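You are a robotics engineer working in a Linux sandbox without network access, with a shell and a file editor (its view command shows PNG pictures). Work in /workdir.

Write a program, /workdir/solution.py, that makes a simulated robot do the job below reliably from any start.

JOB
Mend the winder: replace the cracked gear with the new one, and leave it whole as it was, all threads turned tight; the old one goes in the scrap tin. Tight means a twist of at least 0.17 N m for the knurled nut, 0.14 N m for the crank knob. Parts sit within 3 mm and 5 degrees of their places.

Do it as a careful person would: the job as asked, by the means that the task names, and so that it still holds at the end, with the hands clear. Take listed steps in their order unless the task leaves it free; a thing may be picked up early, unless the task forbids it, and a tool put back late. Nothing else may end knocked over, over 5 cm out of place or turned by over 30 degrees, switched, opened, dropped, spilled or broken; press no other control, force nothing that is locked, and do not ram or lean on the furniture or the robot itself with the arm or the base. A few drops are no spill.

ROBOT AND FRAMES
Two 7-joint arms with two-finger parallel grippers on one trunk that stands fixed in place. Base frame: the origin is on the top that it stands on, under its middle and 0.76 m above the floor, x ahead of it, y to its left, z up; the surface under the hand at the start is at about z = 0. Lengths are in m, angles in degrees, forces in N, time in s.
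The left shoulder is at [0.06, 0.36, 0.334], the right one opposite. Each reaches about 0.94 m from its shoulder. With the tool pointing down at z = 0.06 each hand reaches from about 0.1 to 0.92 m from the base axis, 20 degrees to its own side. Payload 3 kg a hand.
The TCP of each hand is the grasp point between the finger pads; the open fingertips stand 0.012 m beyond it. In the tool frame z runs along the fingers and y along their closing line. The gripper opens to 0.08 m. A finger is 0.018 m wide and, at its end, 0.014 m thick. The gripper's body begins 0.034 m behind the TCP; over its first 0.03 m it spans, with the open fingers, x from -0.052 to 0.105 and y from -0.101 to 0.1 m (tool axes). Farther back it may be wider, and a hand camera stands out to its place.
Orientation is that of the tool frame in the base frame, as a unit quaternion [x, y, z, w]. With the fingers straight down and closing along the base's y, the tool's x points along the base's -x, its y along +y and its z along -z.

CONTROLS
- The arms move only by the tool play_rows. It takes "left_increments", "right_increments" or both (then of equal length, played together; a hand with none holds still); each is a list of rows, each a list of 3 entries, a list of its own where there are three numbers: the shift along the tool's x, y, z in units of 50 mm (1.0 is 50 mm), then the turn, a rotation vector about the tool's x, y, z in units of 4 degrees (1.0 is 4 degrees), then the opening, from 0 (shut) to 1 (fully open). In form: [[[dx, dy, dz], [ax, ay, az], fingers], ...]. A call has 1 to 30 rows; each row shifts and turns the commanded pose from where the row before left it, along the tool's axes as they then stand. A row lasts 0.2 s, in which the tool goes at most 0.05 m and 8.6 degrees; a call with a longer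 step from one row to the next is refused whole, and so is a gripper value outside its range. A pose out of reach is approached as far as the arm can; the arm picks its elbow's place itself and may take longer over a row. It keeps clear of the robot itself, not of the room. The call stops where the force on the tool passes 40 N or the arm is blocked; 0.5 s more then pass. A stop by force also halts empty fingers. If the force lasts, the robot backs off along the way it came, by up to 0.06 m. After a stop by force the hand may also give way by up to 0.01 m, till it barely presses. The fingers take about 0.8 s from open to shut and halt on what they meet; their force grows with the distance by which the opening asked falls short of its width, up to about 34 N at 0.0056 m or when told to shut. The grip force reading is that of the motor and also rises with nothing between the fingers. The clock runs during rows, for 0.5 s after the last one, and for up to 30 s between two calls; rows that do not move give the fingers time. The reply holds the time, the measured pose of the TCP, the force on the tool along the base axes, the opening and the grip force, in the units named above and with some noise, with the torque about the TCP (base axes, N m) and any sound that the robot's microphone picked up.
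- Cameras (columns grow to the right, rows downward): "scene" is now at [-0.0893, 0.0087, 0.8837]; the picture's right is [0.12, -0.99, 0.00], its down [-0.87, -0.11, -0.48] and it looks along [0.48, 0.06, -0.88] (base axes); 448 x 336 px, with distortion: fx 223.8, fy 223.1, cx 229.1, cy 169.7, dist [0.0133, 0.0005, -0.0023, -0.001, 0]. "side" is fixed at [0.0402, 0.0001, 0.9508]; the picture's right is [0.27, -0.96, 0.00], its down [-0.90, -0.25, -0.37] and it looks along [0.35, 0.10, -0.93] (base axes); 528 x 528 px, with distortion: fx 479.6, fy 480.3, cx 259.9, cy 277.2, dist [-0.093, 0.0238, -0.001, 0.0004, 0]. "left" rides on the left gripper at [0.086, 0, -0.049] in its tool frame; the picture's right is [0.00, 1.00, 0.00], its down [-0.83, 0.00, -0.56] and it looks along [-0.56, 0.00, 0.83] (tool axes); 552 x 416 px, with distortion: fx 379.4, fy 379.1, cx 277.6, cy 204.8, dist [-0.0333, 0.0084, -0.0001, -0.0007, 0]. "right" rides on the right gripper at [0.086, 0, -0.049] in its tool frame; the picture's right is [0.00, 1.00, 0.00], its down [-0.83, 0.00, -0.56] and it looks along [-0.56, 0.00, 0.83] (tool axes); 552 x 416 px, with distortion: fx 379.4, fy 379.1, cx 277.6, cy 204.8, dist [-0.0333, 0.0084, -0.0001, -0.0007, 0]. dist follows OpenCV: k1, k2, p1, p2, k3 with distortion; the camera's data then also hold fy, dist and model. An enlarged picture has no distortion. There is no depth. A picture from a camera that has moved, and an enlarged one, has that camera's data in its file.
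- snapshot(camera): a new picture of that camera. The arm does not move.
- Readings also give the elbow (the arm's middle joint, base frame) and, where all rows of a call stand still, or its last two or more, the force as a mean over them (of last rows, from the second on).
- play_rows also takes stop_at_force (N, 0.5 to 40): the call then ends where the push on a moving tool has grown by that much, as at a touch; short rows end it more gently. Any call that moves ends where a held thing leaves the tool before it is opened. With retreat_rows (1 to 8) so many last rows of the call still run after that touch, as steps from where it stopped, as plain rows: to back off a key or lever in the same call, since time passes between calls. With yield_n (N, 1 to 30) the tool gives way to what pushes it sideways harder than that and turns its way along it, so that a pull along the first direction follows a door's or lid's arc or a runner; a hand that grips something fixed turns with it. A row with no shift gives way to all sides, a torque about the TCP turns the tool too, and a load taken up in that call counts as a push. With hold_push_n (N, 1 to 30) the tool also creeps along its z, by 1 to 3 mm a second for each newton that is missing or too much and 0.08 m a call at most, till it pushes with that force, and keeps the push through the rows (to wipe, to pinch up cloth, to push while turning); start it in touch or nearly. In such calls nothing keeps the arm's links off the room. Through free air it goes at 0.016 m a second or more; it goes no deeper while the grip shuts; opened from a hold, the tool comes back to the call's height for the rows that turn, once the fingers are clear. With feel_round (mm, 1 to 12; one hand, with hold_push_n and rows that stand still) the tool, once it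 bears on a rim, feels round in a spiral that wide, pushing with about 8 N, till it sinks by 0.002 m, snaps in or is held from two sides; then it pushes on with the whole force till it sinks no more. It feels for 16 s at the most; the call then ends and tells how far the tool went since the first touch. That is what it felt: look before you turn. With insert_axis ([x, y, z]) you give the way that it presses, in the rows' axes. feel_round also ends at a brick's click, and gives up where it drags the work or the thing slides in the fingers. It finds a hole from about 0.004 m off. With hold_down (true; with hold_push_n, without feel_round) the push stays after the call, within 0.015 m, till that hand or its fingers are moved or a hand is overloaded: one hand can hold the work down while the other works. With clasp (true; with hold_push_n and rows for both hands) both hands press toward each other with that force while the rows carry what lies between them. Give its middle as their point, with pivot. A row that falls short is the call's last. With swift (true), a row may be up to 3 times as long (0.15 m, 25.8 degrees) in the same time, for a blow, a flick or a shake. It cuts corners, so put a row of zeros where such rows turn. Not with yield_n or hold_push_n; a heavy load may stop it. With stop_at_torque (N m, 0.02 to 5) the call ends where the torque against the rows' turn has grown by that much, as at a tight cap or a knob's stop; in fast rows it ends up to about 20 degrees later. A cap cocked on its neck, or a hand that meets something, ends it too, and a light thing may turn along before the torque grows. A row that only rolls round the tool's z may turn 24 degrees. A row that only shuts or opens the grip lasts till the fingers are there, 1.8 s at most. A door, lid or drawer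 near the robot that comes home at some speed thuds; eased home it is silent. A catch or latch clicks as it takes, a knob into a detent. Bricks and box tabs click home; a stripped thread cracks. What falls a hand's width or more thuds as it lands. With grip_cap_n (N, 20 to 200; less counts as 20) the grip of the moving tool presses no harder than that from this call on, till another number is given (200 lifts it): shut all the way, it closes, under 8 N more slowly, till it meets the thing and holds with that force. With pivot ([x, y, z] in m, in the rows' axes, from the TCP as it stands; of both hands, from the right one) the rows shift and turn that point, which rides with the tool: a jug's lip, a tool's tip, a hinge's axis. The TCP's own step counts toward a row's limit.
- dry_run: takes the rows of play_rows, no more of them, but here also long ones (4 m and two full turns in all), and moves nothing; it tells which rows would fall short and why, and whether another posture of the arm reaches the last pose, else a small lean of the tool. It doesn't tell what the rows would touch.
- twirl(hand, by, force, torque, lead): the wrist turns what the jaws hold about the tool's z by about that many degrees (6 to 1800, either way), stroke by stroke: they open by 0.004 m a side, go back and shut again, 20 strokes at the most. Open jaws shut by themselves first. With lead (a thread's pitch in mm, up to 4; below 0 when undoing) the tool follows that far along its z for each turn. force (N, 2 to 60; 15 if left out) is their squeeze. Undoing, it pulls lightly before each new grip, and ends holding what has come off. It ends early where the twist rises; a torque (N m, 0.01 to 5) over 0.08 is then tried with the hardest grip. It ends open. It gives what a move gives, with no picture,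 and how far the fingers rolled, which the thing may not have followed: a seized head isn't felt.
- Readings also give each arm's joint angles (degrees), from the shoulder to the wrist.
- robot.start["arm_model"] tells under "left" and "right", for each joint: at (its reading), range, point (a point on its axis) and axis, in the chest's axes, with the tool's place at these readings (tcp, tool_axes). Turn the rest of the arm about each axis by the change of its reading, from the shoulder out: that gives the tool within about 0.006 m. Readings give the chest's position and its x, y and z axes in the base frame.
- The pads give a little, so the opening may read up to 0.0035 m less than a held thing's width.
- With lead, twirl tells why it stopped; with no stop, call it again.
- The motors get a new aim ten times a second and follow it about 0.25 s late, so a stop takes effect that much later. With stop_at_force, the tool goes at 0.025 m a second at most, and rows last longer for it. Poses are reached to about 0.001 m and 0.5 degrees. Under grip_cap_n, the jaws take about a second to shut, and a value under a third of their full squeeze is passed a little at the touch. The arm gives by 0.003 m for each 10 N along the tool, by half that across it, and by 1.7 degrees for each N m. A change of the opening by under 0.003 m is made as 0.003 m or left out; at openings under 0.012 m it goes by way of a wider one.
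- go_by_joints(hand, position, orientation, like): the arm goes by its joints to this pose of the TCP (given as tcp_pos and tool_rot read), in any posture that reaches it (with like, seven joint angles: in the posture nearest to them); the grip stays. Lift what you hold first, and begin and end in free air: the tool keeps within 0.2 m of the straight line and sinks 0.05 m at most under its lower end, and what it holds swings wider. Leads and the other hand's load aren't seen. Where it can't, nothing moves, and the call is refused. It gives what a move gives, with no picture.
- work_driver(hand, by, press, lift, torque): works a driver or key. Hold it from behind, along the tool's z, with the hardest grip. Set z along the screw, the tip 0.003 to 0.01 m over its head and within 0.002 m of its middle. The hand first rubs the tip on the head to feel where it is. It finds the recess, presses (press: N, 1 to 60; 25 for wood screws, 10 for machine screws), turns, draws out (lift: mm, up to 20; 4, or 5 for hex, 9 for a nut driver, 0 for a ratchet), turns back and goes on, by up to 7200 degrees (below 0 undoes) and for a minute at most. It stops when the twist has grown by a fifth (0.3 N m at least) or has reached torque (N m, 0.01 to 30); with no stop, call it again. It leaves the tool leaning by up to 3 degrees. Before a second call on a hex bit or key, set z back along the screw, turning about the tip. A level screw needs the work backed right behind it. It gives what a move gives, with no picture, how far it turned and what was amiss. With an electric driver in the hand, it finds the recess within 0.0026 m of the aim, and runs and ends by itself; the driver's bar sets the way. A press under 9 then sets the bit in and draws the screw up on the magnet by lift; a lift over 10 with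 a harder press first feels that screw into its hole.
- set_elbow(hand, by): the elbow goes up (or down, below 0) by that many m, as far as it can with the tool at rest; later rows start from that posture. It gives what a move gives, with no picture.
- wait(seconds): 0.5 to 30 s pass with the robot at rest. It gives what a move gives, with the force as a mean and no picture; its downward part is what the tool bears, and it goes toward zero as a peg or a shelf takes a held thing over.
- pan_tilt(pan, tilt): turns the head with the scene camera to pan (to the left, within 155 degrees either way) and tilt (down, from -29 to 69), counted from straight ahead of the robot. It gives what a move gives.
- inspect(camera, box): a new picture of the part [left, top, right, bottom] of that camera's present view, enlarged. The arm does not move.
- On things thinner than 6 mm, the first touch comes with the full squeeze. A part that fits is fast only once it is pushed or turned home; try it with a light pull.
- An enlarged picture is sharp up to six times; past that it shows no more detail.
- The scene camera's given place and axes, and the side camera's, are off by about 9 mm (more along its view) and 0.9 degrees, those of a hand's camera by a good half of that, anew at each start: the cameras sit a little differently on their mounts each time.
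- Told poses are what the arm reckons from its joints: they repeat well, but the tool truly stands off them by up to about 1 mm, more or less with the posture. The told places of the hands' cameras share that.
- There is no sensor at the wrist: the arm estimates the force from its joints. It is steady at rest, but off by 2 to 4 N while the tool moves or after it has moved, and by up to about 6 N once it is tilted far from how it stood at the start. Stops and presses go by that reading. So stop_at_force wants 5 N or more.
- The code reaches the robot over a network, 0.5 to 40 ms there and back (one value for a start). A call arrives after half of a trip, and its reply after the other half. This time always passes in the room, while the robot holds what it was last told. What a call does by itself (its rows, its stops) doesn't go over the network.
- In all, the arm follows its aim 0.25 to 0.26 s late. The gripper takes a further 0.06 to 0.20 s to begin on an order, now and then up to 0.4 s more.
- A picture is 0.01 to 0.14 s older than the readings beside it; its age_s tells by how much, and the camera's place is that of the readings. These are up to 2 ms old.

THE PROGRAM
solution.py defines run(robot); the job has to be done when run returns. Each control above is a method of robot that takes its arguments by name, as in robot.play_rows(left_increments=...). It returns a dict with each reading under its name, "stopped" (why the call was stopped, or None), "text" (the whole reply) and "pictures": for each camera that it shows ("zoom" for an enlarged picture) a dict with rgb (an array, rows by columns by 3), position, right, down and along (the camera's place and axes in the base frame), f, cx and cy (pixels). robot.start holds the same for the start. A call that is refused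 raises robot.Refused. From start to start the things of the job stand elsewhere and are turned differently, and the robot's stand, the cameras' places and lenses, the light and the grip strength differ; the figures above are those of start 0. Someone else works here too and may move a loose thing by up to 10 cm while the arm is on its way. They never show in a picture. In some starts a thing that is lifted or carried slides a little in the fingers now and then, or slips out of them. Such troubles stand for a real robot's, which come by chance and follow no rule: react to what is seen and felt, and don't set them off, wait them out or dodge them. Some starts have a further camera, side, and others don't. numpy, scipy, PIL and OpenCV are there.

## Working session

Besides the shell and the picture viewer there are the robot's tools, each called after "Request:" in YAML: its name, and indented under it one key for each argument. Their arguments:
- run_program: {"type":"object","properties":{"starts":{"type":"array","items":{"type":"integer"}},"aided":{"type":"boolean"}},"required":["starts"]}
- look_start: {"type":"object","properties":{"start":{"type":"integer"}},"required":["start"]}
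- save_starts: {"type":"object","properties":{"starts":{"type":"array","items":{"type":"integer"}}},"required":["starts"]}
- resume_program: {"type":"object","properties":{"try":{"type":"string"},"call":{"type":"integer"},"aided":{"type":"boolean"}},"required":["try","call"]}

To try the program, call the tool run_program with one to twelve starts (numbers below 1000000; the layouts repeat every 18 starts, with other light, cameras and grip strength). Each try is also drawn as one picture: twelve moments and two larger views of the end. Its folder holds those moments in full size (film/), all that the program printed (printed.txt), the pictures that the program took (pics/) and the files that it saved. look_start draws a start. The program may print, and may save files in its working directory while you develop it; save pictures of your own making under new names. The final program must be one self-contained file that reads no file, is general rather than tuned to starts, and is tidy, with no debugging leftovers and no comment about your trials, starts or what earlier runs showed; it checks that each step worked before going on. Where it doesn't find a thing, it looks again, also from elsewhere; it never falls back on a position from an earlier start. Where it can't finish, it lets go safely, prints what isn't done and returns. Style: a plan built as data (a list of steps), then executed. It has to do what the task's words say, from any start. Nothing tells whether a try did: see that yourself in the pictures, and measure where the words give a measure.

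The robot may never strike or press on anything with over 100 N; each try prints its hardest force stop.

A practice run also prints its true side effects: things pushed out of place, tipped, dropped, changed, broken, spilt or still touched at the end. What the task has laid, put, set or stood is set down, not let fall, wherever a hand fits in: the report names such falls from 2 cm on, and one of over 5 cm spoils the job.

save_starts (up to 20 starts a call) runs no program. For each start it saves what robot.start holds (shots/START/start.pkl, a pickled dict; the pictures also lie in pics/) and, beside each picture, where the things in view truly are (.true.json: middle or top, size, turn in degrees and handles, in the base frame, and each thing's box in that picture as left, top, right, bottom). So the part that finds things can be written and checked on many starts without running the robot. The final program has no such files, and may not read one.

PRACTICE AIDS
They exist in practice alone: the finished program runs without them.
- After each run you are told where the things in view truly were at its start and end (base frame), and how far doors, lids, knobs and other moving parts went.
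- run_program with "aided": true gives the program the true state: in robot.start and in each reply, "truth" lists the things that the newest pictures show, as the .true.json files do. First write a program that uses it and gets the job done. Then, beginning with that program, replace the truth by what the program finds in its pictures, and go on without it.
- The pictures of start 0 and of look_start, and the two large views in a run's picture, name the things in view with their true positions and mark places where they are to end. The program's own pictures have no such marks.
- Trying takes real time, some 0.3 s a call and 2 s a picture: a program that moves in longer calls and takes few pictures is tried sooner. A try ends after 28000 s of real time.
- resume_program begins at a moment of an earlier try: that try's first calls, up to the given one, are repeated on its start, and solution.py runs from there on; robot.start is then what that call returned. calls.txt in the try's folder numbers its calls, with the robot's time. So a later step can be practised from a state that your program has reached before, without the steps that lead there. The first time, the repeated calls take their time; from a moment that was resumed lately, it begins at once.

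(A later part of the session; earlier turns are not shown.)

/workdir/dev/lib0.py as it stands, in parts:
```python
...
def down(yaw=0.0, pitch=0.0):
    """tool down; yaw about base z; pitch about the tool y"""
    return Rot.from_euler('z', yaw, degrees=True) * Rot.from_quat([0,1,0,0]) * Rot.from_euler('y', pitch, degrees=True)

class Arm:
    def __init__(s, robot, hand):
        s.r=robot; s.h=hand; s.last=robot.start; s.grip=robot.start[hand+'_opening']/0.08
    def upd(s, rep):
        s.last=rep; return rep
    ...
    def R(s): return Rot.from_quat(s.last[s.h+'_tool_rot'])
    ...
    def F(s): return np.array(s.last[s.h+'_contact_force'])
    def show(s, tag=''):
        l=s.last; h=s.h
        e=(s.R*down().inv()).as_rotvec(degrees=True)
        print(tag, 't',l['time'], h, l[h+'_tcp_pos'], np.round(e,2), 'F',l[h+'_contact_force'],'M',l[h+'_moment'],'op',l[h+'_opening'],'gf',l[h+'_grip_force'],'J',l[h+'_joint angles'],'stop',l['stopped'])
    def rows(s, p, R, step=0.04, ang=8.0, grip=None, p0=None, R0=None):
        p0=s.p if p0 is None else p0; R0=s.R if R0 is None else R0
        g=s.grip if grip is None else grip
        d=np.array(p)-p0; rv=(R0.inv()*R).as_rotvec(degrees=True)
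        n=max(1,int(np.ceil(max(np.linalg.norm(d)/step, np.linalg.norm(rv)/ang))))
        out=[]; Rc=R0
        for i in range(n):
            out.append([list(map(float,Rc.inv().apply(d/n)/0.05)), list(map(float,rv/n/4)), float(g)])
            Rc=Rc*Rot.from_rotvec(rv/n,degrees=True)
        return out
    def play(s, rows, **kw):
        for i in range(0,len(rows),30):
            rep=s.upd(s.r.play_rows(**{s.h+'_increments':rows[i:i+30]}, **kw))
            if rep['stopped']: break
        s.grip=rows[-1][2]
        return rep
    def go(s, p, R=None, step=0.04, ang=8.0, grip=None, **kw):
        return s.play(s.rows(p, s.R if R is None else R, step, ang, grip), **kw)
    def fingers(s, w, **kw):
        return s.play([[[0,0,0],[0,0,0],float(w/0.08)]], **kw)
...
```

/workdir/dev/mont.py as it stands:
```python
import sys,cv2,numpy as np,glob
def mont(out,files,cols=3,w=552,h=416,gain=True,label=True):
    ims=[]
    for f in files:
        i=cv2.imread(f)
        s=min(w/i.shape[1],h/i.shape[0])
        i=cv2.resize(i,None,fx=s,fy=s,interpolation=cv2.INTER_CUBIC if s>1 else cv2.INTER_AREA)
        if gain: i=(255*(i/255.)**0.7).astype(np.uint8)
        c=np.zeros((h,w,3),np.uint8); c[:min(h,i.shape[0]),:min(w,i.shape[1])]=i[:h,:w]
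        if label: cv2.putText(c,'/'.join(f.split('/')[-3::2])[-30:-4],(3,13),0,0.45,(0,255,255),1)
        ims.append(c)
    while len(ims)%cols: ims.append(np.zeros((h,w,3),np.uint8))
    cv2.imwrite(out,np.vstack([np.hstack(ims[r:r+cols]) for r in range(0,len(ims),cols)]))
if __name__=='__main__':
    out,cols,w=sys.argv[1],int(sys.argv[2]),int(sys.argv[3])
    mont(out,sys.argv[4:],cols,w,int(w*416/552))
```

View /workdir/v/a.png

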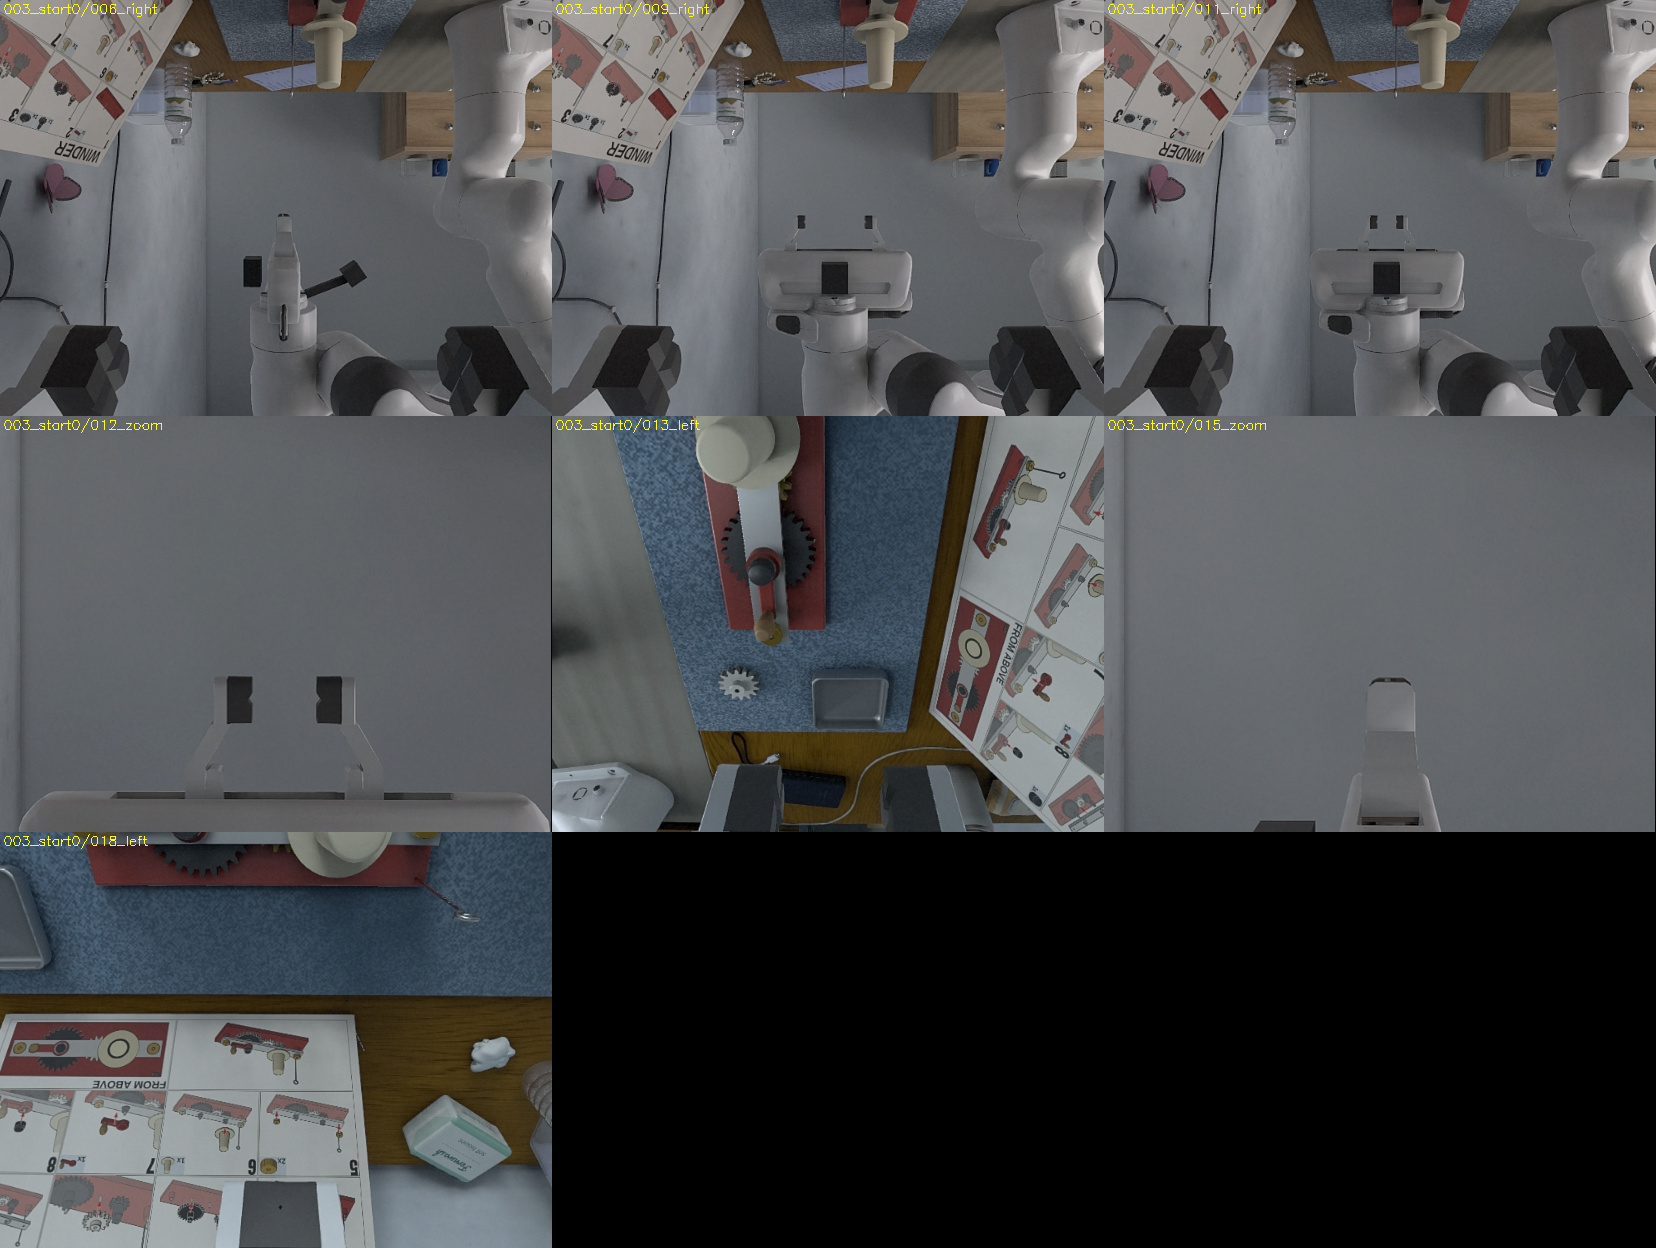

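```bash
cd /workdir; cat >> dev/lib0.py <<'E'
def zoom_at(robot, arm, P, half=0.03):
    p=arm.p+arm.R.apply([0.086,0,-0.049])
    M=arm.R.as_matrix()@np.array([[0,1,0],[-0.8266,0,-0.5628],[-0.5628,0,0.8266]]).T
    q=M.T@(np.array(P)-p); u=277.6+379.4*q[0]/q[2]; v=204.8+379.1*q[1]/q[2]; h=379*half/q[2]
    u=min(max(u,h),552-h); v=min(max(v,h),416-h)
    return robot.inspect(camera=arm.h, box=[int(u-h),int(v-h),int(u+h),int(v+h)])
def extra(rep):
    ks=[l for l in rep['text'].split('\n') if not l.startswith(('left_','right_','chest','head','time'))]
    print('   TXT',ks)
def truth(rep,*names):
    for t in rep.get('truth',[]):
        if any(n in t['name'] for n in names): print('   TRUE',{k:v for k,v in t.items() if k not in('box',)})
E
cat > dev/e3.py <<'E'
def run(robot):
    L=Arm(robot,'left'); R=Arm(robot,'right')
    L.go([0.42,0.55,0.35], down(-90)); L.show()
    L.go([0.40,0.56,0.16], down(-90,-35)); L.show()
    R.go([0.355,0.0,0.30], down(0)); R.show()
    R.go([0.355,0.244,0.22], down(0), grip=0.8); R.show()
    R.go([0.355,0.244,0.135], down(0),step=0.02); R.show()
    R.fingers(0.0); R.show('grip'); extra(R.last)
    robot.snapshot(camera='right')
    R.go([0.355,0.244,0.145], down(0),step=0.001); R.show('lift'); extra(R.last)
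    R.go([0.355,0.244,0.19], down(0),step=0.005); R.show('lift'); extra(R.last)
    rep=robot.snapshot(camera='left'); truth(rep,'cone','small')
    R.go([0.355,0.244,0.24], down(0),step=0.02); R.show('lift')
    rep=robot.snapshot(camera='right')
    R.go([0.47,0.42,0.24], down(0),step=0.03); R.show()
E
cat > dev/e3.py <<'E'
def run(robot):
    L=Arm(robot,'left'); R=Arm(robot,'right')
    L.go([0.42,0.58,0.35], down(-90)); L.show()
    L.go([0.40,0.58,0.16], down(-90,-35)); L.show()
    R.go([0.355,0.0,0.30], down(0)); R.show()
    R.go([0.355,0.244,0.22], down(0), grip=0.8); R.show()
    R.go([0.355,0.244,0.135], down(0),step=0.02); R.show()
    R.fingers(0.0); R.show('grip'); extra(R.last)
    robot.snapshot(camera='right')
    R.go([0.355,0.244,0.145], down(0),step=0.001); R.show('lift'); extra(R.last)
    R.go([0.355,0.244,0.19], down(0),step=0.005); R.show('lift'); extra(R.last)
    rep=robot.snapshot(camera='left'); truth(rep,'cone','small')
    rep=robot.snapshot(camera='right')
    R.go([0.47,0.08,0.22], down(0),step=0.03); R.show()
    R.go([0.47,0.08,0.10], down(0),step=0.03); R.show()
    R.go([0.47,0.08,0.08], down(0),step=0.002,stop_at_force=5); R.show('down'); extra(R.last)
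    R.fingers(0.07)
    R.go([0.47,0.08,0.22], down(0),step=0.03); R.show()
    R.go([0.35,0.244,0.16], down(0),step=0.03); R.show()
    rep=zoom_at(robot,R,[0.355,0.244,0.06]); truth(rep,'cone','small')
    # rod test
    R.fingers(0.0)
    R.go([0.405,0.285,0.16], down(0)); R.go([0.405,0.285,0.115], down(0)); R.show()
    R.go([0.405,0.33,0.115], down(0),step=0.002,stop_at_force=5); R.show('rod'); extra(R.last)
    rep=zoom_at(robot,L,[0.405,0.32,0.12],0.06)
    R.go([0.405,0.285,0.115], down(0))
    R.go([0.405,0.285,0.143], down(0))
    R.go([0.405,0.33,0.143], down(0),step=0.002,stop_at_force=5); R.show('eye'); extra(R.last)
    rep=zoom_at(robot,L,[0.405,0.32,0.12],0.06)
    R.go([0.405,0.285,0.143], down(0))
    R.go([0.355,0.13,0.16], down(0)); R.go([0.355,0.13,0.16], down(90),grip=0.55); R.show()
    rep=zoom_at(robot,R,[0.355,0.13,0.08]); truth(rep,'knob')
    R.go([0.355,0.13,0.085], down(90),step=0.01,stop_at_force=8); R.show('at knob'); 
    rep=zoom_at(robot,R,[0.355,0.13,0.08])
    rep=R.upd(robot.twirl(hand='right',by=-90,lead=-1.0)); R.show('twirl'); extra(rep)
    rep=robot.snapshot(camera='right'); truth(rep,'knob','crank','large')
E
cat dev/lib0.py dev/e3.py > solution.py
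```

```text
(no output)
```

Request:
run_program:
  starts: [0]
  aided: true

```text
start 0: the program ran to its end; ended at 62 s after 35 calls; force stops 0; side effects: none; picture: runs/004_start0/film.png
truly, at the start (base frame, m): large gear middle [0.355, 0.13, 0.047], turned -90.0 degrees; new gear middle [0.295, -0.07, 0.018], turned -90.0 degrees; bridge plate middle [0.355, 0.18, 0.051], turned -90.0 degrees; crank middle [0.355, 0.105, 0.081], turned -90.0 degrees; winding cone middle [0.355, 0.244, 0.105], turned -90.0 degrees; knurled nut middle [0.355, 0.312, 0.062], turned -90.0 degrees; knurled nut middle [0.355, 0.048, 0.062], turned -90.0 degrees; crank knob middle [0.355, 0.13, 0.08], turned -90.0 degrees; cracked gear middle [0.355, 0.201, 0.034], turned -90.0 degrees; scrap tin top [0.445, -0.095, 0.012], turned -90.0 degrees; clip jaw middle [0.838, 0.113, 0.346], turned to 1.9 degrees (shut -18.0, open 28.0); steel clip middle [0.847, 0.123, 0.338], turned -92.0 degrees; bottle cap middle [0.659, 0.555, 0.185], turned -78.0 degrees; winder leaflet middle [0.659, 0.078, 0.133], turned -90.0 degrees; phone charger middle [0.81, -0.154, 0.126], turned -90.0 degrees; aerial cable end middle [0.831, 0.217, 0.363]
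truly, at the end (base frame, m): large gear middle [0.355, 0.13, 0.047], turned -90.0 degrees; small gear middle [0.355, 0.244, 0.047], turned -90.0 degrees; new gear middle [0.295, -0.07, 0.018], turned -90.0 degrees; bridge plate middle [0.355, 0.18, 0.051], turned -90.0 degrees; crank middle [0.356, 0.105, 0.081], turned -88.0 degrees; winding cone middle [0.469, 0.08, 0.056], turned -90.0 degrees; knurled nut middle [0.355, 0.312, 0.062], turned -90.0 degrees; knurled nut middle [0.355, 0.048, 0.062], turned -90.0 degrees; crank knob middle [0.355, 0.13, 0.08], turned -14.0 degrees; cracked gear middle [0.355, 0.201, 0.034], turned -90.0 degrees; scrap tin top [0.445, -0.095, 0.012], turned -90.0 degrees; winder base middle [0.355, 0.18, 0.068], turned -90.0 degrees; work board middle [0.375, 0.18, 0.004], turned -90.0 degrees; handwritten list middle [0.395, 0.677, 0.0], its own corners [[0.267, 0.691, 0.0], [0.338, 0.562, 0.0], [0.522, 0.662, 0.0], [0.451, 0.792, 0.0]], 100% lying open; scrap tin middle [0.445, -0.095, 0.019], turned -90.0 degrees; blue door tag middle [0.571, 0.694, 0.004], turned to -0.0 degrees (shut -35.0, open 35.0)
truly, parts that move: clip jaw turns from -18 (shut) to 28 (open) degrees: 1.9 at the start, 1.9 to 1.9 on the way, 1.9 at the end; blue door tag turns from -35 (shut) to 35 (open) degrees: -0 at the start, -0 to -0 on the way, -0 at the end; door key turns from -35 (shut) to 35 (open) degrees: 0 at the start, 0 to 0 on the way, 0 at the end; cellar key turns from -35 (shut) to 35 (open) degrees: 0 at the start, 0 to 0 on the way, 0 at the end; bead loop turns from -35 (shut) to 35 (open) degrees: 0 at the start, 0 to 0 on the way, 0 at the end
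3]}
 t 30.0 right [0.4047, 0.2859, 0.1149] [ 0.34  0.23 -0.34] F [-0.5, 1.3, 1.7] M [-0.15, -0.2, 0.03] op 0.0 gf 26.6 J [50.1, 48.4, 15.6, 79.9, -14.1, 53.4, 69.4] stop None
rod t 31.7 right [0.4058, 0.2929, 0.1155] [ 0.34  0.11 -0.34] F [0.2, -0.3, 3.0] M [0.02, -0.09, -0.02] op 0.0 gf 26.1 J [50.6, 49.6, 15.5, 77.5, -14.1, 54.4, 69.4] stop stopped in row 6 (right hand): the force on the tool changed by as much as was asked; the commanded pose now lies on the row's line, as far along as the tool got
   TXT ["right joints allow a turn about the tool's z of: [70.0, -290.0]", "stopped in row 6 (right hand): the force on the tool changed by as much as was asked; the commanded pose now lies on the row's line, as far along as the tool got"]
eye t 35.9 right [0.4051, 0.3032, 0.1433] [-0.11  0.11  0.23] F [-2.7, -0.6, 2.0] M [0.1, -0.31, 0.01] op 0.0 gf 26.5 J [51.6, 49.3, 15.6, 73.5, -13.7, 59.1, 68.9] stop stopped in row 11 (right hand): the force on the tool changed by as much as was asked; the commanded pose now lies on the row's line, as far along as the tool got
   TXT ["right joints allow a turn about the tool's z of: [60.0, -290.0]", "stopped in row 11 (right hand): the force on the tool changed by as much as was asked; the commanded pose now lies on the row's line, as far along as the tool got"]
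 t 42.5 right [0.3555, 0.1293, 0.1594] [ 0.   -0.13 90.  ] F [-1.1, -0.7, 2.2] M [-0.05, -0.12, 0.01] op 0.0444 gf 0.1 J [27.2, 20.9, 32.0, 122.2, -16.8, 40.9, -19.6] stop None
   TRUE {'name': 'crank knob', 'centre': [0.355, 0.13, 0.08], 'size': [0.025, 0.025, 0.019], 'yaw': -90.0, 'tilt': 0, 'foot_top_z': [0.07, 0.089]}
at knob t 46.0 right [0.3547, 0.1296, 0.0841] [ 0.   -0.13 90.  ] F [-0.1, 0.3, 1.1] M [-0.05, -0.06, 0.13] op 0.0444 gf 0.1 J [31.4, 30.1, 26.6, 121.6, -24.1, 33.3, -14.6] stop None
twirl t 61.7 right [0.3551, 0.1301, 0.0854] [  0.18  -0.   179.31] F [-1.7, -0.2, 2.0] M [-0.13, -0.23, 0.19] op 0.0386 gf 0.0 J [16.1, 36.2, 42.3, 120.0, -39.4, 38.6, -94.3] stop None
   TXT ['fingers rolled: -90.0', 'strokes: 3']
   TRUE {'name': 'large gear', 'centre': [0.355, 0.13, 0.047], 'size': [0.097, 0.097, 0.045], 'yaw': -90.0, 'tilt': 0, 'foot_top_z': [0.024, 0.069]}
   TRUE {'name': 'crank', 'centre': [0.356, 0.105, 0.081], 'size': [0.079, 0.031, 0.048], 'yaw': -88.0, 'tilt': 2, 'foot_top_z': [0.055, 0.106]}
   TRUE {'name': 'crank knob', 'centre': [0.355, 0.13, 0.08], 'size': [0.025, 0.025, 0.019], 'yaw': -14.0, 'tilt': 0, 'foot_top_z': [0.07, 0.089]}
```

```bash
cd /workdir; head -22 runs/004_start0/printed.txt | cut -c1-330;  python3 dev/mont.py v/a.png 4 440 $(ls runs/004_start0/pics/*.png | tail -n +5)
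```

```text
 t 2.9 left [0.4203, 0.5799, 0.35] [  0.13  -0.25 -90.  ] F [-0.2, -0.3, -1.3] M [-0.06, -0.1, 0.03] op 0.08 gf 0.1 J [-0.7, -25.9, -28.0, 139.4, -13.0, 64.2, -110.6] stop None
 t 4.4 left [0.3989, 0.5801, 0.1594] [-27.6  -27.22 -86.94] F [-1.1, 0.2, -2.0] M [-0.03, -0.32, -0.17] op 0.08 gf 0.0 J [5.9, 9.8, -48.9, 137.7, 34.4, 67.4, -156.7] stop None
 t 6.3 right [0.3549, -0.0004, 0.2998] [ 0.   -0.23  0.  ] F [0.4, -0.6, 2.0] M [0.15, -0.04, 0.07] op 0.08 gf 0.0 J [35.1, -12.4, 15.2, 137.1, 3.8, 54.8, 47.8] stop None
 t 8.4 right [0.354, 0.2445, 0.2201] [ 0.    0.11 -0.11] F [-1.2, 1.7, 0.7] M [-0.25, -0.23, 0.08] op 0.0641 gf 0.1 J [46.6, 29.4, 20.4, 96.2, -11.6, 56.6, 71.1] stop None
 t 9.9 right [0.3558, 0.244, 0.1348] [ 0.11  0.11 -0.11] F [-0.3, -0.6, 2.0] M [-0.1, 0.05, 0.06] op 0.0641 gf 0.1 J [48.0, 36.5, 18.2, 98.1, -14.4, 47.6, 72.6] stop None
grip t 11.0 right [0.3557, 0.2439, 0.1347] [ 0.11  0.11 -0.11] F [-0.5, -0.5, 2.1] M [-0.09, 0.05, 0.06] op 0.0354 gf 34.1 J [48.0, 36.5, 18.2, 98.1, -14.4, 47.6, 72.6] stop None
   TXT ["right joints allow a turn about the tool's z of: [80.0, -300.0]"]
lift t 13.7 right [0.3544, 0.2439, 0.1448] [0.11 0.11 0.46] F [-0.3, 1.6, 1.1] M [-0.18, 0.04, 0.06] op 0.0354 gf 33.9 J [47.8, 35.5, 18.5, 98.2, -14.1, 48.5, 72.1] stop None
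   TXT ["right joints allow a turn about the tool's z of: [80.0, -300.0]"]
lift t 16.2 right [0.3551, 0.2444, 0.1905] [ 0.11  0.11 -0.11] F [-1.1, 0.6, 0.2] M [-0.1, -0.15, 0.04] op 0.0354 gf 34.1 J [47.2, 31.6, 19.4, 97.2, -12.4, 53.2, 71.5] stop None
   TXT ["right joints allow a turn about the tool's z of: [50.0, -300.0]"]
   TRUE {'name': 'small gear', 'centre': [0.355, 0.244, 0.047], 'size': [0.04, 0.041, 0.045], 'yaw': -90.0, 'tilt': 0, 'foot_top_z': [0.024, 0.069]}
   TRUE {'name': 'winding cone', 'centre': [0.355, 0.244, 0.16], 'size': [0.08, 0.08, 0.095], 'yaw': -90.0, 'tilt': 0, 'foot_top_z': [0.112, 0.208]}
 t 18.2 right [0.47, 0.079, 0.2213] [-0.34 -0.23 -0.11] F [-1.0, 1.0, 0.7] M [-0.11, -0.08, -0.08] op 0.0354 gf 33.6 J [31.2, 16.8, 16.6, 114.2, -6.6, 49.9, 51.6] stop None
 t 19.7 right [0.4696, 0.0805, 0.0996] [ 0.23  0.   -0.11] F [-0.3, 0.3, 1.5] M [0.01, -0.11, 0.03] op 0.0354 gf 33.9 J [33.3, 29.5, 13.8, 115.9, -11.4, 35.8, 54.8] stop None
down t 22.1 right [0.47, 0.0802, 0.0859] [ 0.11  0.11 -0.11] F [0.5, 0.2, 2.3] M [-0.11, 0.09, 0.17] op 0.0354 gf 34.6 J [33.7, 31.2, 13.3, 115.5, -11.9, 34.6, 55.1] stop stopped in row 10 (right hand): the force on the tool changed by as much as was asked; the commanded pose now lies on the row's line, as far along as the tool 
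   TXT ["right joints allow a turn about the tool's z of: [110.0, -290.0]", "stopped in row 10 (right hand): the force on the tool changed by as much as was asked; the commanded pose now lies on the row's line, as far along as the tool got"]
 t 24.8 right [0.4695, 0.0807, 0.2196] [-0.34 -0.23 -0.11] F [-1.8, 0.1, -0.2] M [-0.16, -0.14, -0.01] op 0.0705 gf 0.1 J [31.6, 17.1, 16.4, 114.1, -6.7, 49.8, 51.7] stop None
 t 26.9 right [0.3488, 0.2428, 0.1605] [-0.11  0.    0.23] F [-1.8, -0.7, 0.9] M [-0.01, -0.06, 0.1] op 0.0705 gf 0.0 J [48.5, 33.4, 18.1, 98.9, -13.0, 49.8, 72.1] stop None
   TRUE {'name': 'small gear', 'centre': [0.355, 0.244, 0.047], 'size': [0.04, 0.041, 0.045], 'yaw': -90.0, 'tilt': 0, 'foot_top_z': [0.024, 0.069]}
   TRUE {'name': 'winding cone', 'centre': [0.469, 0.08, 0.056], 'size': [0.08, 0.08, 0.095], 'yaw': -90.0, 'tilt': 0, 'foot_top_z': [0.008, 0.103]}
 t 30.0 right [0.4047, 0.2859, 0.1149] [ 0.34  0.23 -0.34] F [-0.5, 1.3, 1.7] M [-0.15, -0.2, 0.03] op 0.0 gf 26.6 J [50.1, 48.4, 15.6, 79.9, -14.1, 53.4, 69.4] stop None
```

View /workdir/v/a.png

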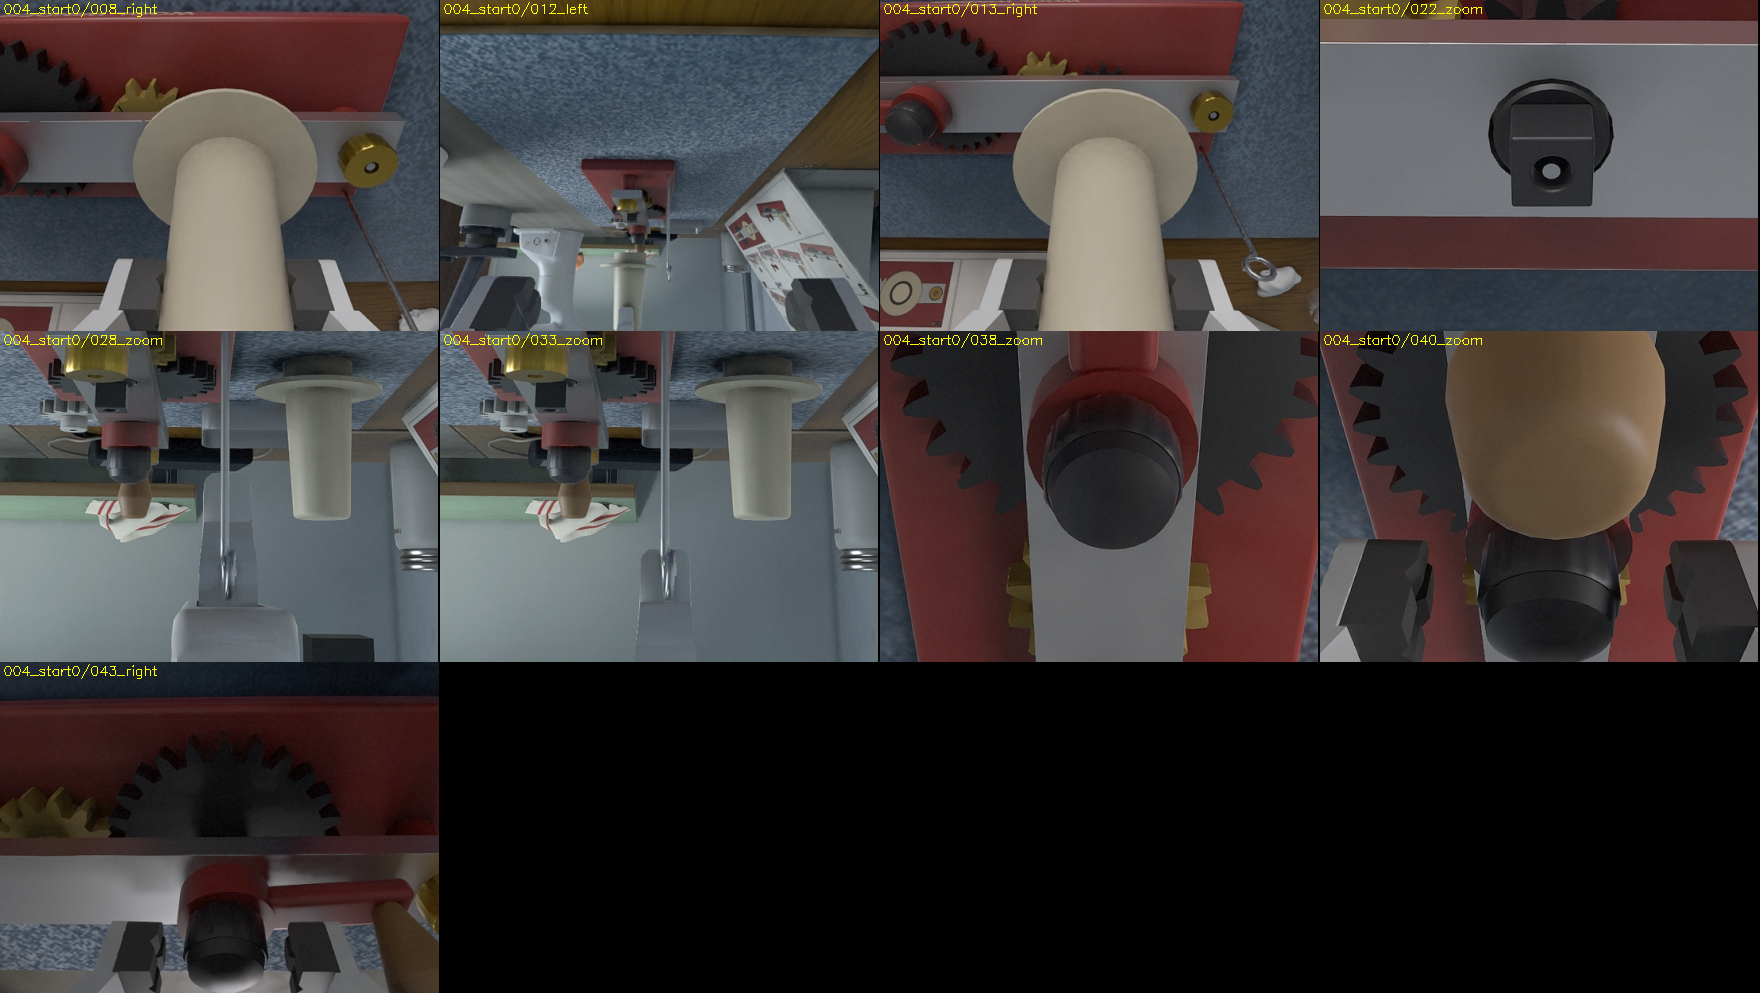

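```bash
cd /workdir; python3 - <<'E'
s=open('dev/lib0.py').read()
s=s.replace("s.grip=robot.start[hand+'_opening']/0.08","s.grip=min(1,robot.start[hand+'_opening']/0.08); s.cp=s.p; s.cR=s.R")
s=s.replace("p0=s.p if p0 is None else p0; R0=s.R if R0 is None else R0","p0=s.cp if p0 is None else p0; R0=s.cR if R0 is None else R0")
s=s.replace("""            if rep['stopped']: break
""","""            if rep['stopped']:
                s.cp=s.p; s.cR=s.R
                break
            for r in rows[i:i+30]:
                s.cp=s.cp+s.cR.apply(np.array(r[0])*0.05); s.cR=s.cR*Rot.from_rotvec(np.array(r[1])*4,degrees=True)
""")
s=s.replace("s.R if R is None else R, step","s.cR if R is None else R, step")
s=s.replace("""print(tag, 't',l['time'], h, l[h+'_tcp_pos'], np.round(e,2), 'F',l[h+'_contact_force'],'M',l[h+'_moment'],'op',l[h+'_opening'],'gf',l[h+'_grip_force'],'J',l[h+'_joint angles'],'stop',l['stopped'])""",
"""print(tag, 't',l['time'], l[h+'_tcp_pos'], 'e',np.round(1000*(s.p-s.cp),1), np.round((s.R*s.cR.inv()).as_rotvec(degrees=True),1), 'F',l[h+'_contact_force'],'M',l[h+'_moment'],'op',l[h+'_opening'],'gf',l[h+'_grip_force'],'STOP' if l['stopped'] else '')""")
s=s.replace("'chest','head','time'))","'chest','head','time','right joints','left joints'))")
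s=s.replace("print('   TXT',ks)","if ks: print('   TXT',[k[:150] for k in ks])")
s=s.replace("{k:v for k,v in t.items() if k not in('box',)}","t['name'],t.get('centre'),t.get('yaw'),t.get('tilt'),t.get('foot_top_z')")
s+='''
def still(A,n=2): return A.play([[[0,0,0],[0,0,0],A.grip]]*n)
'''
open('dev/lib0.py','w').write(s)
E
cat > dev/e4.py <<'E'
def run(robot):
    L=Arm(robot,'left'); R=Arm(robot,'right')
    R.go([0.355,0.13,0.2],down(90),step=0.02); R.show('a')
    still(R); R.show('still'); still(R,5); R.show('still')
    for d in ([0.0003,0,0],[0.0003,0,0],[0.0003,0,0],[0.0003,0,0],[0,0.0005,0],[0,0.0005,0],[0,-0.001,0],[-0.0012,0,0],[0,0,-0.0005],[0,0,-0.0005]):
        R.go(R.cp+d); R.show(str(d))
    z=0.0845
    R.go([0.355,0.13,0.2],down(60),grip=0.036/0.08)
    R.go([0.355,0.13,z],down(60),step=0.02); R.show('down')
    for k in range(14):
        R.fingers(0); R.show('shut')
        R.go([0.355,0.13,z+0.0004],down(150),ang=15); R.show('turn')
        R.go([0.355,0.13,z+0.004],step=0.001); R.show('pull')
        rep=zoom_at(robot,L,[0.355,0.13,0.08],0.04); truth(rep,'knob')
        if R.F[2]>-4: break
        z+=0.0004
        R.go([0.355,0.13,z]); R.fingers(0.034)
        R.go([0.355,0.13,z],down(60),ang=22)
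    R.go([0.355,0.13,0.13],step=0.01); R.show('up')
    rep=zoom_at(robot,L,[0.355,0.13,0.09],0.04); truth(rep,'knob','crank')
    rep=zoom_at(robot,R,[0.355,0.13,0.07],0.03); truth(rep,'knob','crank')
E
cat dev/lib0.py dev/e4.py > solution.py
```

```text
(no output)
```

Request:
resume_program:
  try: "004_start0"
  call: 35
  aided: true

```text
start 0: the program ran to its end; ended at 190 s after 116 calls; force stops 0; side effects: none; picture: runs/005_start0/film.png
truly, at the start (base frame, m): large gear middle [0.355, 0.13, 0.047], turned -90.0 degrees; new gear middle [0.295, -0.07, 0.018], turned -90.0 degrees; bridge plate middle [0.355, 0.18, 0.051], turned -90.0 degrees; crank middle [0.355, 0.105, 0.081], turned -90.0 degrees; winding cone middle [0.355, 0.244, 0.105], turned -90.0 degrees; knurled nut middle [0.355, 0.312, 0.062], turned -90.0 degrees; knurled nut middle [0.355, 0.048, 0.062], turned -90.0 degrees; crank knob middle [0.355, 0.13, 0.08], turned -90.0 degrees; cracked gear middle [0.355, 0.201, 0.034], turned -90.0 degrees; scrap tin top [0.445, -0.095, 0.012], turned -90.0 degrees; clip jaw middle [0.838, 0.113, 0.346], turned to 1.9 degrees (shut -18.0, open 28.0); steel clip middle [0.847, 0.123, 0.338], turned -92.0 degrees; bottle cap middle [0.659, 0.555, 0.185], turned -78.0 degrees; winder leaflet middle [0.659, 0.078, 0.133], turned -90.0 degrees; phone charger middle [0.81, -0.154, 0.126], turned -90.0 degrees; aerial cable end middle [0.831, 0.217, 0.363]
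truly, at the end (base frame, m): large gear middle [0.355, 0.13, 0.047], turned -90.0 degrees; small gear middle [0.355, 0.244, 0.047], turned -90.0 degrees; new gear middle [0.295, -0.07, 0.018], turned -90.0 degrees; bridge plate middle [0.355, 0.18, 0.051], turned -90.0 degrees; crank middle [0.356, 0.105, 0.08], turned -88.0 degrees; winding cone middle [0.469, 0.08, 0.056], turned -90.0 degrees; knurled nut middle [0.355, 0.312, 0.062], turned -90.0 degrees; knurled nut middle [0.355, 0.048, 0.062], turned -90.0 degrees; crank knob middle [0.355, 0.13, 0.083], turned 166.0 degrees; cracked gear middle [0.355, 0.201, 0.034], turned -90.0 degrees; scrap tin top [0.445, -0.095, 0.012], turned -90.0 degrees; winder base middle [0.355, 0.18, 0.068], turned -90.0 degrees; work board middle [0.375, 0.18, 0.004], turned -90.0 degrees; handwritten list middle [0.395, 0.677, 0.0], its own corners [[0.267, 0.691, 0.0], [0.338, 0.562, 0.0], [0.522, 0.662, 0.0], [0.451, 0.792, 0.0]], 100% lying open; blue door tag middle [0.571, 0.694, 0.004], turned to -0.0 degrees (shut -35.0, open 35.0); door key middle [0.587, 0.681, 0.007], turned to 0.0 degrees (shut -35.0, open 35.0)
truly, parts that move: clip jaw turns from -18 (shut) to 28 (open) degrees: 1.9 at the start, 1.9 to 1.9 on the way, 1.9 at the end; blue door tag turns from -35 (shut) to 35 (open) degrees: -0 at the start, -0 to -0 on the way, -0 at the end; door key turns from -35 (shut) to 35 (open) degrees: 0 at the start, 0 to 0 on the way, 0 at the end; cellar key turns from -35 (shut) to 35 (open) degrees: 0 at the start, 0 to 0 on the way, 0 at the end; bead loop turns from -35 (shut) to 35 (open) degrees: 0 at the start, 0 to 0 on the way, 0 at the end
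 [-1.   0.3  2. ] [0.  0.1 0.5] F [-2.4, -0.6, 2.6] M [0.07, -0.08, 0.1] op 0.0235 gf 33.9 
pull t 155.1 [0.3541, 0.1302, 0.0906] e [-0.9  0.2 -1.5] [0.1 0.1 0.5] F [-1.8, 2.0, -5.4] M [0.12, -0.09, 0.13] op 0.0235 gf 33.7 
   TRUE crank knob [0.355, 0.13, 0.082] 166.0 0 [0.073, 0.092]
shut t 159.2 [0.3554, 0.1307, 0.0912] e [0.4 0.7 2.7] [ 0.1 -0.1  0. ] F [1.1, 4.2, 0.0] M [-0.23, 0.03, -0.02] op 0.0232 gf 33.4 
turn t 161.1 [0.354, 0.1303, 0.0916] e [-1.   0.3  2.7] [0.2 0.2 0.3] F [-3.9, -1.3, 1.0] M [-0.01, -0.24, 0.06] op 0.0232 gf 34.2 
pull t 162.4 [0.354, 0.1302, 0.0916] e [-1.   0.2 -0.9] [0.2 0.2 0.3] F [-2.5, 2.4, -9.4] M [0.05, -0.26, 0.06] op 0.0232 gf 33.7 
   TRUE crank knob [0.355, 0.13, 0.082] -103.0 0 [0.073, 0.092]
shut t 167.1 [0.355, 0.1302, 0.092] e [0.  0.2 3.1] [ 0.1 -0.1  0.3] F [-0.2, -1.1, 1.5] M [-0.01, -0.2, 0.16] op 0.0232 gf 34.0 
turn t 169.0 [0.3545, 0.13, 0.0922] e [-0.5  0.   2.9] [-0.2  0.1  0.6] F [-2.1, 1.5, 1.9] M [-0.34, -0.29, 0.1] op 0.0232 gf 34.4 
pull t 170.3 [0.3545, 0.13, 0.0923] e [-0.5  0.  -0.6] [-0.1  0.1  0.5] F [-0.5, 5.0, -8.7] M [-0.29, -0.33, 0.11] op 0.0232 gf 33.6 
   TRUE crank knob [0.355, 0.13, 0.083] -14.0 0 [0.073, 0.092]
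shut t 174.4 [0.3545, 0.1298, 0.0924] e [-0.5 -0.2  3.1] [-0.3 -0.   0.1] F [-0.7, 0.0, 2.3] M [-0.15, -0.15, 0.04] op 0.0232 gf 34.1 
turn t 176.3 [0.3549, 0.13, 0.0927] e [-0.1  0.   3. ] [-0.2 -0.3  0.3] F [1.1, -2.6, 2.3] M [-0.13, 0.07, 0.07] op 0.0232 gf 34.0 
pull t 177.6 [0.3548, 0.13, 0.0927] e [-0.2  0.  -0.6] [-0.2 -0.3  0.1] F [2.3, -1.0, -9.5] M [-0.1, 0.04, 0.08] op 0.0232 gf 33.9 
   TRUE crank knob [0.355, 0.13, 0.083] 76.0 0 [0.073, 0.093]
shut t 182.5 [0.3545, 0.1304, 0.0934] e [-0.5  0.4  3.7] [ 0.1 -0.1  0.3] F [0.7, -0.1, 1.6] M [-0.06, -0.19, 0.09] op 0.0232 gf 34.1 
turn t 184.4 [0.3542, 0.1302, 0.0937] e [-0.8  0.2  3.6] [0.  0.  0.3] F [-0.1, 0.8, 3.0] M [-0.01, -0.12, 0.04] op 0.0232 gf 33.5 
pull t 185.7 [0.3542, 0.1302, 0.0937] e [-0.8  0.2  0. ] [0.  0.1 0.2] F [1.7, 4.4, -7.8] M [0.04, -0.16, 0.04] op 0.0232 gf 34.0 
   TRUE crank knob [0.355, 0.13, 0.083] 166.0 0 [0.074, 0.093]
up t 190.1 [0.3543, 0.1302, 0.1332] e [-0.7  0.2  3.2] [ 0.  -0.3  0.3] F [-1.1, 1.1, 0.4] M [-0.13, -0.12, 0.07] op 0.0342 gf 0.1 
   TRUE crank [0.356, 0.105, 0.08] -88.0 3 [0.054, 0.106]
   TRUE crank knob [0.355, 0.13, 0.083] 166.0 0 [0.074, 0.093]
   TRUE crank [0.356, 0.105, 0.08] -88.0 3 [0.054, 0.106]
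   TRUE crank knob [0.355, 0.13, 0.083] 166.0 0 [0.074, 0.093]
```

```bash
cd /workdir; head -42 runs/005_start0/printed.txt | cut -c1-200; ls runs/005_start0/pics/*.png | tail -n 5; python3 dev/mont.py v/a.png 3 440 $(ls runs/005_start0/pics/*.png | tail -n 3)
```

```text
a t 64.6 [0.3553, 0.1304, 0.2004] e [0.3 0.4 0.4] [-0.2 -0.1  0. ] F [-1.3, 0.9, 0.8] M [-0.2, -0.1, 0.01] op 0.0386 gf 0.1 
still t 65.5 [0.3549, 0.1303, 0.2005] e [-0.1  0.3  0.5] [-0.  -0.2  0. ] F [-1.8, 0.7, 0.8] M [-0.16, -0.22, 0.02] op 0.0386 gf 0.0 
still t 67.0 [0.3549, 0.1303, 0.2005] e [-0.1  0.3  0.5] [-0.  -0.2  0. ] F [-1.9, 0.6, 0.8] M [-0.14, -0.22, 0.02] op 0.0386 gf 0.1 
[0.0003, 0, 0] t 67.8 [0.3549, 0.1303, 0.2005] e [-0.4  0.3  0.5] [-0.  -0.2  0. ] F [-1.8, 0.6, 0.8] M [-0.15, -0.2, 0.03] op 0.0386 gf 0.0 
[0.0003, 0, 0] t 68.5 [0.3549, 0.1303, 0.2005] e [-0.7  0.3  0.5] [-0.  -0.2  0. ] F [-1.8, 0.5, 0.8] M [-0.14, -0.2, 0.01] op 0.0386 gf 0.1 
[0.0003, 0, 0] t 69.2 [0.3549, 0.1303, 0.2005] e [-1.   0.3  0.5] [-0.  -0.2  0. ] F [-1.8, 0.6, 0.8] M [-0.15, -0.22, 0.03] op 0.0386 gf 0.0 
[0.0003, 0, 0] t 69.9 [0.3559, 0.1305, 0.2004] e [-0.3  0.5  0.4] [-0.  -0.2  0. ] F [-1.8, 0.9, 0.5] M [-0.2, -0.18, 0.02] op 0.0386 gf 0.0 
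[0, 0.0005, 0] t 70.6 [0.3558, 0.1305, 0.2004] e [-0.4 -0.   0.4] [-0.  -0.2  0. ] F [-1.9, 0.9, 0.5] M [-0.21, -0.19, 0.03] op 0.0386 gf 0.1 
[0, 0.0005, 0] t 71.3 [0.3559, 0.1313, 0.2004] e [-0.3  0.3  0.4] [-0.  -0.2  0. ] F [-0.9, 1.0, 2.1] M [-0.18, -0.12, 0.02] op 0.0386 gf 0.1 
[0, -0.001, 0] t 72.0 [0.356, 0.1304, 0.2005] e [-0.2  0.4  0.5] [-0.  -0.2  0. ] F [-1.6, 1.0, 2.2] M [-0.16, -0.15, 0.04] op 0.0386 gf 0.0 
[-0.0012, 0, 0] t 72.7 [0.3548, 0.1304, 0.2004] e [-0.2  0.4  0.4] [-0.  -0.2  0. ] F [-2.0, 1.5, 1.4] M [-0.17, -0.25, 0.07] op 0.0386 gf 0.1 
[0, 0, -0.0005] t 73.4 [0.3549, 0.1305, 0.2005] e [-0.1  0.5  1. ] [-0.  -0.2  0. ] F [-1.9, 1.4, 1.4] M [-0.16, -0.25, 0.09] op 0.0386 gf 0.2 
[0, 0, -0.0005] t 74.1 [0.355, 0.1301, 0.1991] e [-0.   0.1  0.1] [-0.  -0.2  0. ] F [-1.6, 1.8, 1.1] M [-0.24, -0.24, 0.12] op 0.0386 gf 0.0 
down t 77.1 [0.3548, 0.1301, 0.0844] e [-0.2  0.1 -0.1] [-0.  -0.2  0.3] F [0.1, 1.0, 1.2] M [-0.11, -0.05, 0.08] op 0.0357 gf 0.0 
shut t 78.0 [0.3547, 0.13, 0.0842] e [-0.3 -0.  -0.3] [-0.  -0.2  0.3] F [-0.6, 1.3, 1.0] M [-0.11, -0.11, 0.09] op 0.0235 gf 34.0 
turn t 79.9 [0.3548, 0.13, 0.0844] e [-0.2 -0.  -0.5] [ 0.1 -0.1 -0.1] F [0.6, 1.3, 4.0] M [-0.15, -0.07, 0.03] op 0.0235 gf 34.1 
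pull t 81.2 [0.3548, 0.13, 0.0845] e [-0.2 -0.  -4. ] [ 0.2 -0.1 -0. ] F [1.7, 3.8, -4.1] M [-0.11, -0.08, 0.02] op 0.0235 gf 34.1 
   TRUE crank knob [0.355, 0.13, 0.08] 75.0 0 [0.071, 0.09]
shut t 86.8 [0.3549, 0.1305, 0.085] e [-0.1  0.5  0.1] [ 0.3  0.2 -0.1] F [-0.9, 0.4, 0.8] M [-0.13, -0.13, 0.03] op 0.0235 gf 34.7 
turn t 88.7 [0.3543, 0.1304, 0.085] e [-0.7  0.4 -0.3] [-0.2  0.2  0.2] F [-0.4, 0.0, 0.4] M [0.06, -0.07, 0.1] op 0.0235 gf 34.3 
pull t 90.0 [0.3543, 0.1303, 0.0851] e [-0.7  0.3 -3.8] [-0.2  0.2  0.1] F [1.7, 3.6, -10.6] M [0.13, -0.09, 0.14] op 0.0235 gf 33.5 
   TRUE crank knob [0.355, 0.13, 0.08] 166.0 0 [0.071, 0.09]
shut t 95.7 [0.3547, 0.1303, 0.0856] e [-0.3  0.3  0.3] [ 0.1  0.2 -0.1] F [-0.3, 1.2, 0.6] M [-0.08, -0.07, 0.06] op 0.0235 gf 33.7 
turn t 98.4 [0.3545, 0.1303, 0.0859] e [-0.5  0.3  0.2] [-0.1  0.  -0. ] F [-0.2, 1.4, 0.7] M [-0.03, -0.13, 0.09] op 0.0235 gf 33.7 
pull t 99.7 [0.3545, 0.1303, 0.0859] e [-0.5  0.3 -3.4] [-0.1  0.  -0.1] F [1.7, 5.1, -9.9] M [0.0, -0.19, 0.09] op 0.0235 gf 34.1 
   TRUE crank knob [0.355, 0.13, 0.081] -104.0 0 [0.071, 0.09]
shut t 104.5 [0.3547, 0.1303, 0.0861] e [-0.3  0.3  0.4] [ 0.1  0.1 -0.1] F [-1.9, 1.5, 2.0] M [-0.21, -0.06, 0.02] op 0.0235 gf 34.2 
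turn t 107.1 [0.3546, 0.1301, 0.0864] e [-0.4  0.1  0.3] [-0.1  0.  -0. ] F [-1.9, 2.4, 0.7] M [-0.25, -0.27, 0.09] op 0.0235 gf 34.1 
pull t 108.4 [0.3546, 0.1301, 0.0864] e [-0.4  0.1 -3.3] [-0.1  0.1 -0. ] F [-0.1, 6.0, -9.8] M [-0.22, -0.3, 0.08] op 0.0235 gf 34.1 
   TRUE crank knob [0.355, 0.13, 0.081] -14.0 0 [0.071, 0.09]
shut t 113.6 [0.3546, 0.13, 0.0874] e [-0.4  0.   1.3] [0.1 0.1 0.1] F [-0.5, 0.6, 0.8] M [-0.04, -0.1, 0.13] op 0.0235 gf 33.9 
turn t 115.5 [0.3545, 0.1299, 0.0876] e [-0.5 -0.1  1.1] [0.  0.1 0.5] F [-1.5, 0.5, 1.3] M [-0.08, -0.1, 0.16] op 0.0235 gf 33.9 
pull t 116.8 [0.3545, 0.1299, 0.0877] e [-0.5 -0.1 -2.4] [0.  0.1 0.2] F [0.2, 3.8, -9.5] M [-0.04, -0.14, 0.16] op 0.0235 gf 34.1 
   TRUE crank knob [0.355, 0.13, 0.081] 76.0 0 [0.071, 0.091]
shut t 120.9 [0.3549, 0.1301, 0.0882] e [-0.1  0.1  1.7] [ 0.1  0.1 -0.1] F [-1.0, -0.4, 1.1] M [0.04, -0.04, -0.09] op 0.0235 gf 33.9 
turn t 122.8 [0.3546, 0.13, 0.0885] e [-0.4  0.   1.6] [-0. -0. -0.] F [-0.5, -0.2, 2.9] M [-0.09, 0.04, -0.04] op 0.0235 gf 34.0 
pull t 124.1 [0.3546, 0.13, 0.0885] e [-0.4  0.  -2. ] [-0. -0. -0.] F [0.8, 1.7, -5.6] M [-0.04, 0.02, -0.02] op 0.0235 gf 34.1 
   TRUE crank knob [0.355, 0.13, 0.081] 166.0 0 [0.072, 0.091]
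shut t 128.6 [0.3547, 0.1297, 0.0881] e [-0.3 -0.3  1.2] [ 0.1 -0.1  0.3] F [-1.6, 1.0, 1.6] M [-0.15, -0.04, -0.02] op 0.0235 gf 33.9 
turn t 130.5 [0.3549, 0.1298, 0.0884] e [-0.1 -0.2  1.1] [0.  0.1 0.1] F [-0.7, -1.1, 2.1] M [-0.09, -0.22, -0.04] op 0.0235 gf 33.7 
pull t 131.8 [0.3549, 0.1298, 0.0884] e [-0.1 -0.2 -2.5] [0.  0.1 0.1] F [0.3, 1.3, -5.7] M [-0.05, -0.25, -0.04] op 0.0235 gf 34.0 
   TRUE crank knob [0.355, 0.13, 0.082] -104.0 0 [0.072, 0.091]
runs/005_start0/pics/155_zoom.png
runs/005_start0/pics/163_zoom.png
runs/005_start0/pics/171_zoom.png
runs/005_start0/pics/176_zoom.png
runs/005_start0/pics/177_zoom.png
```

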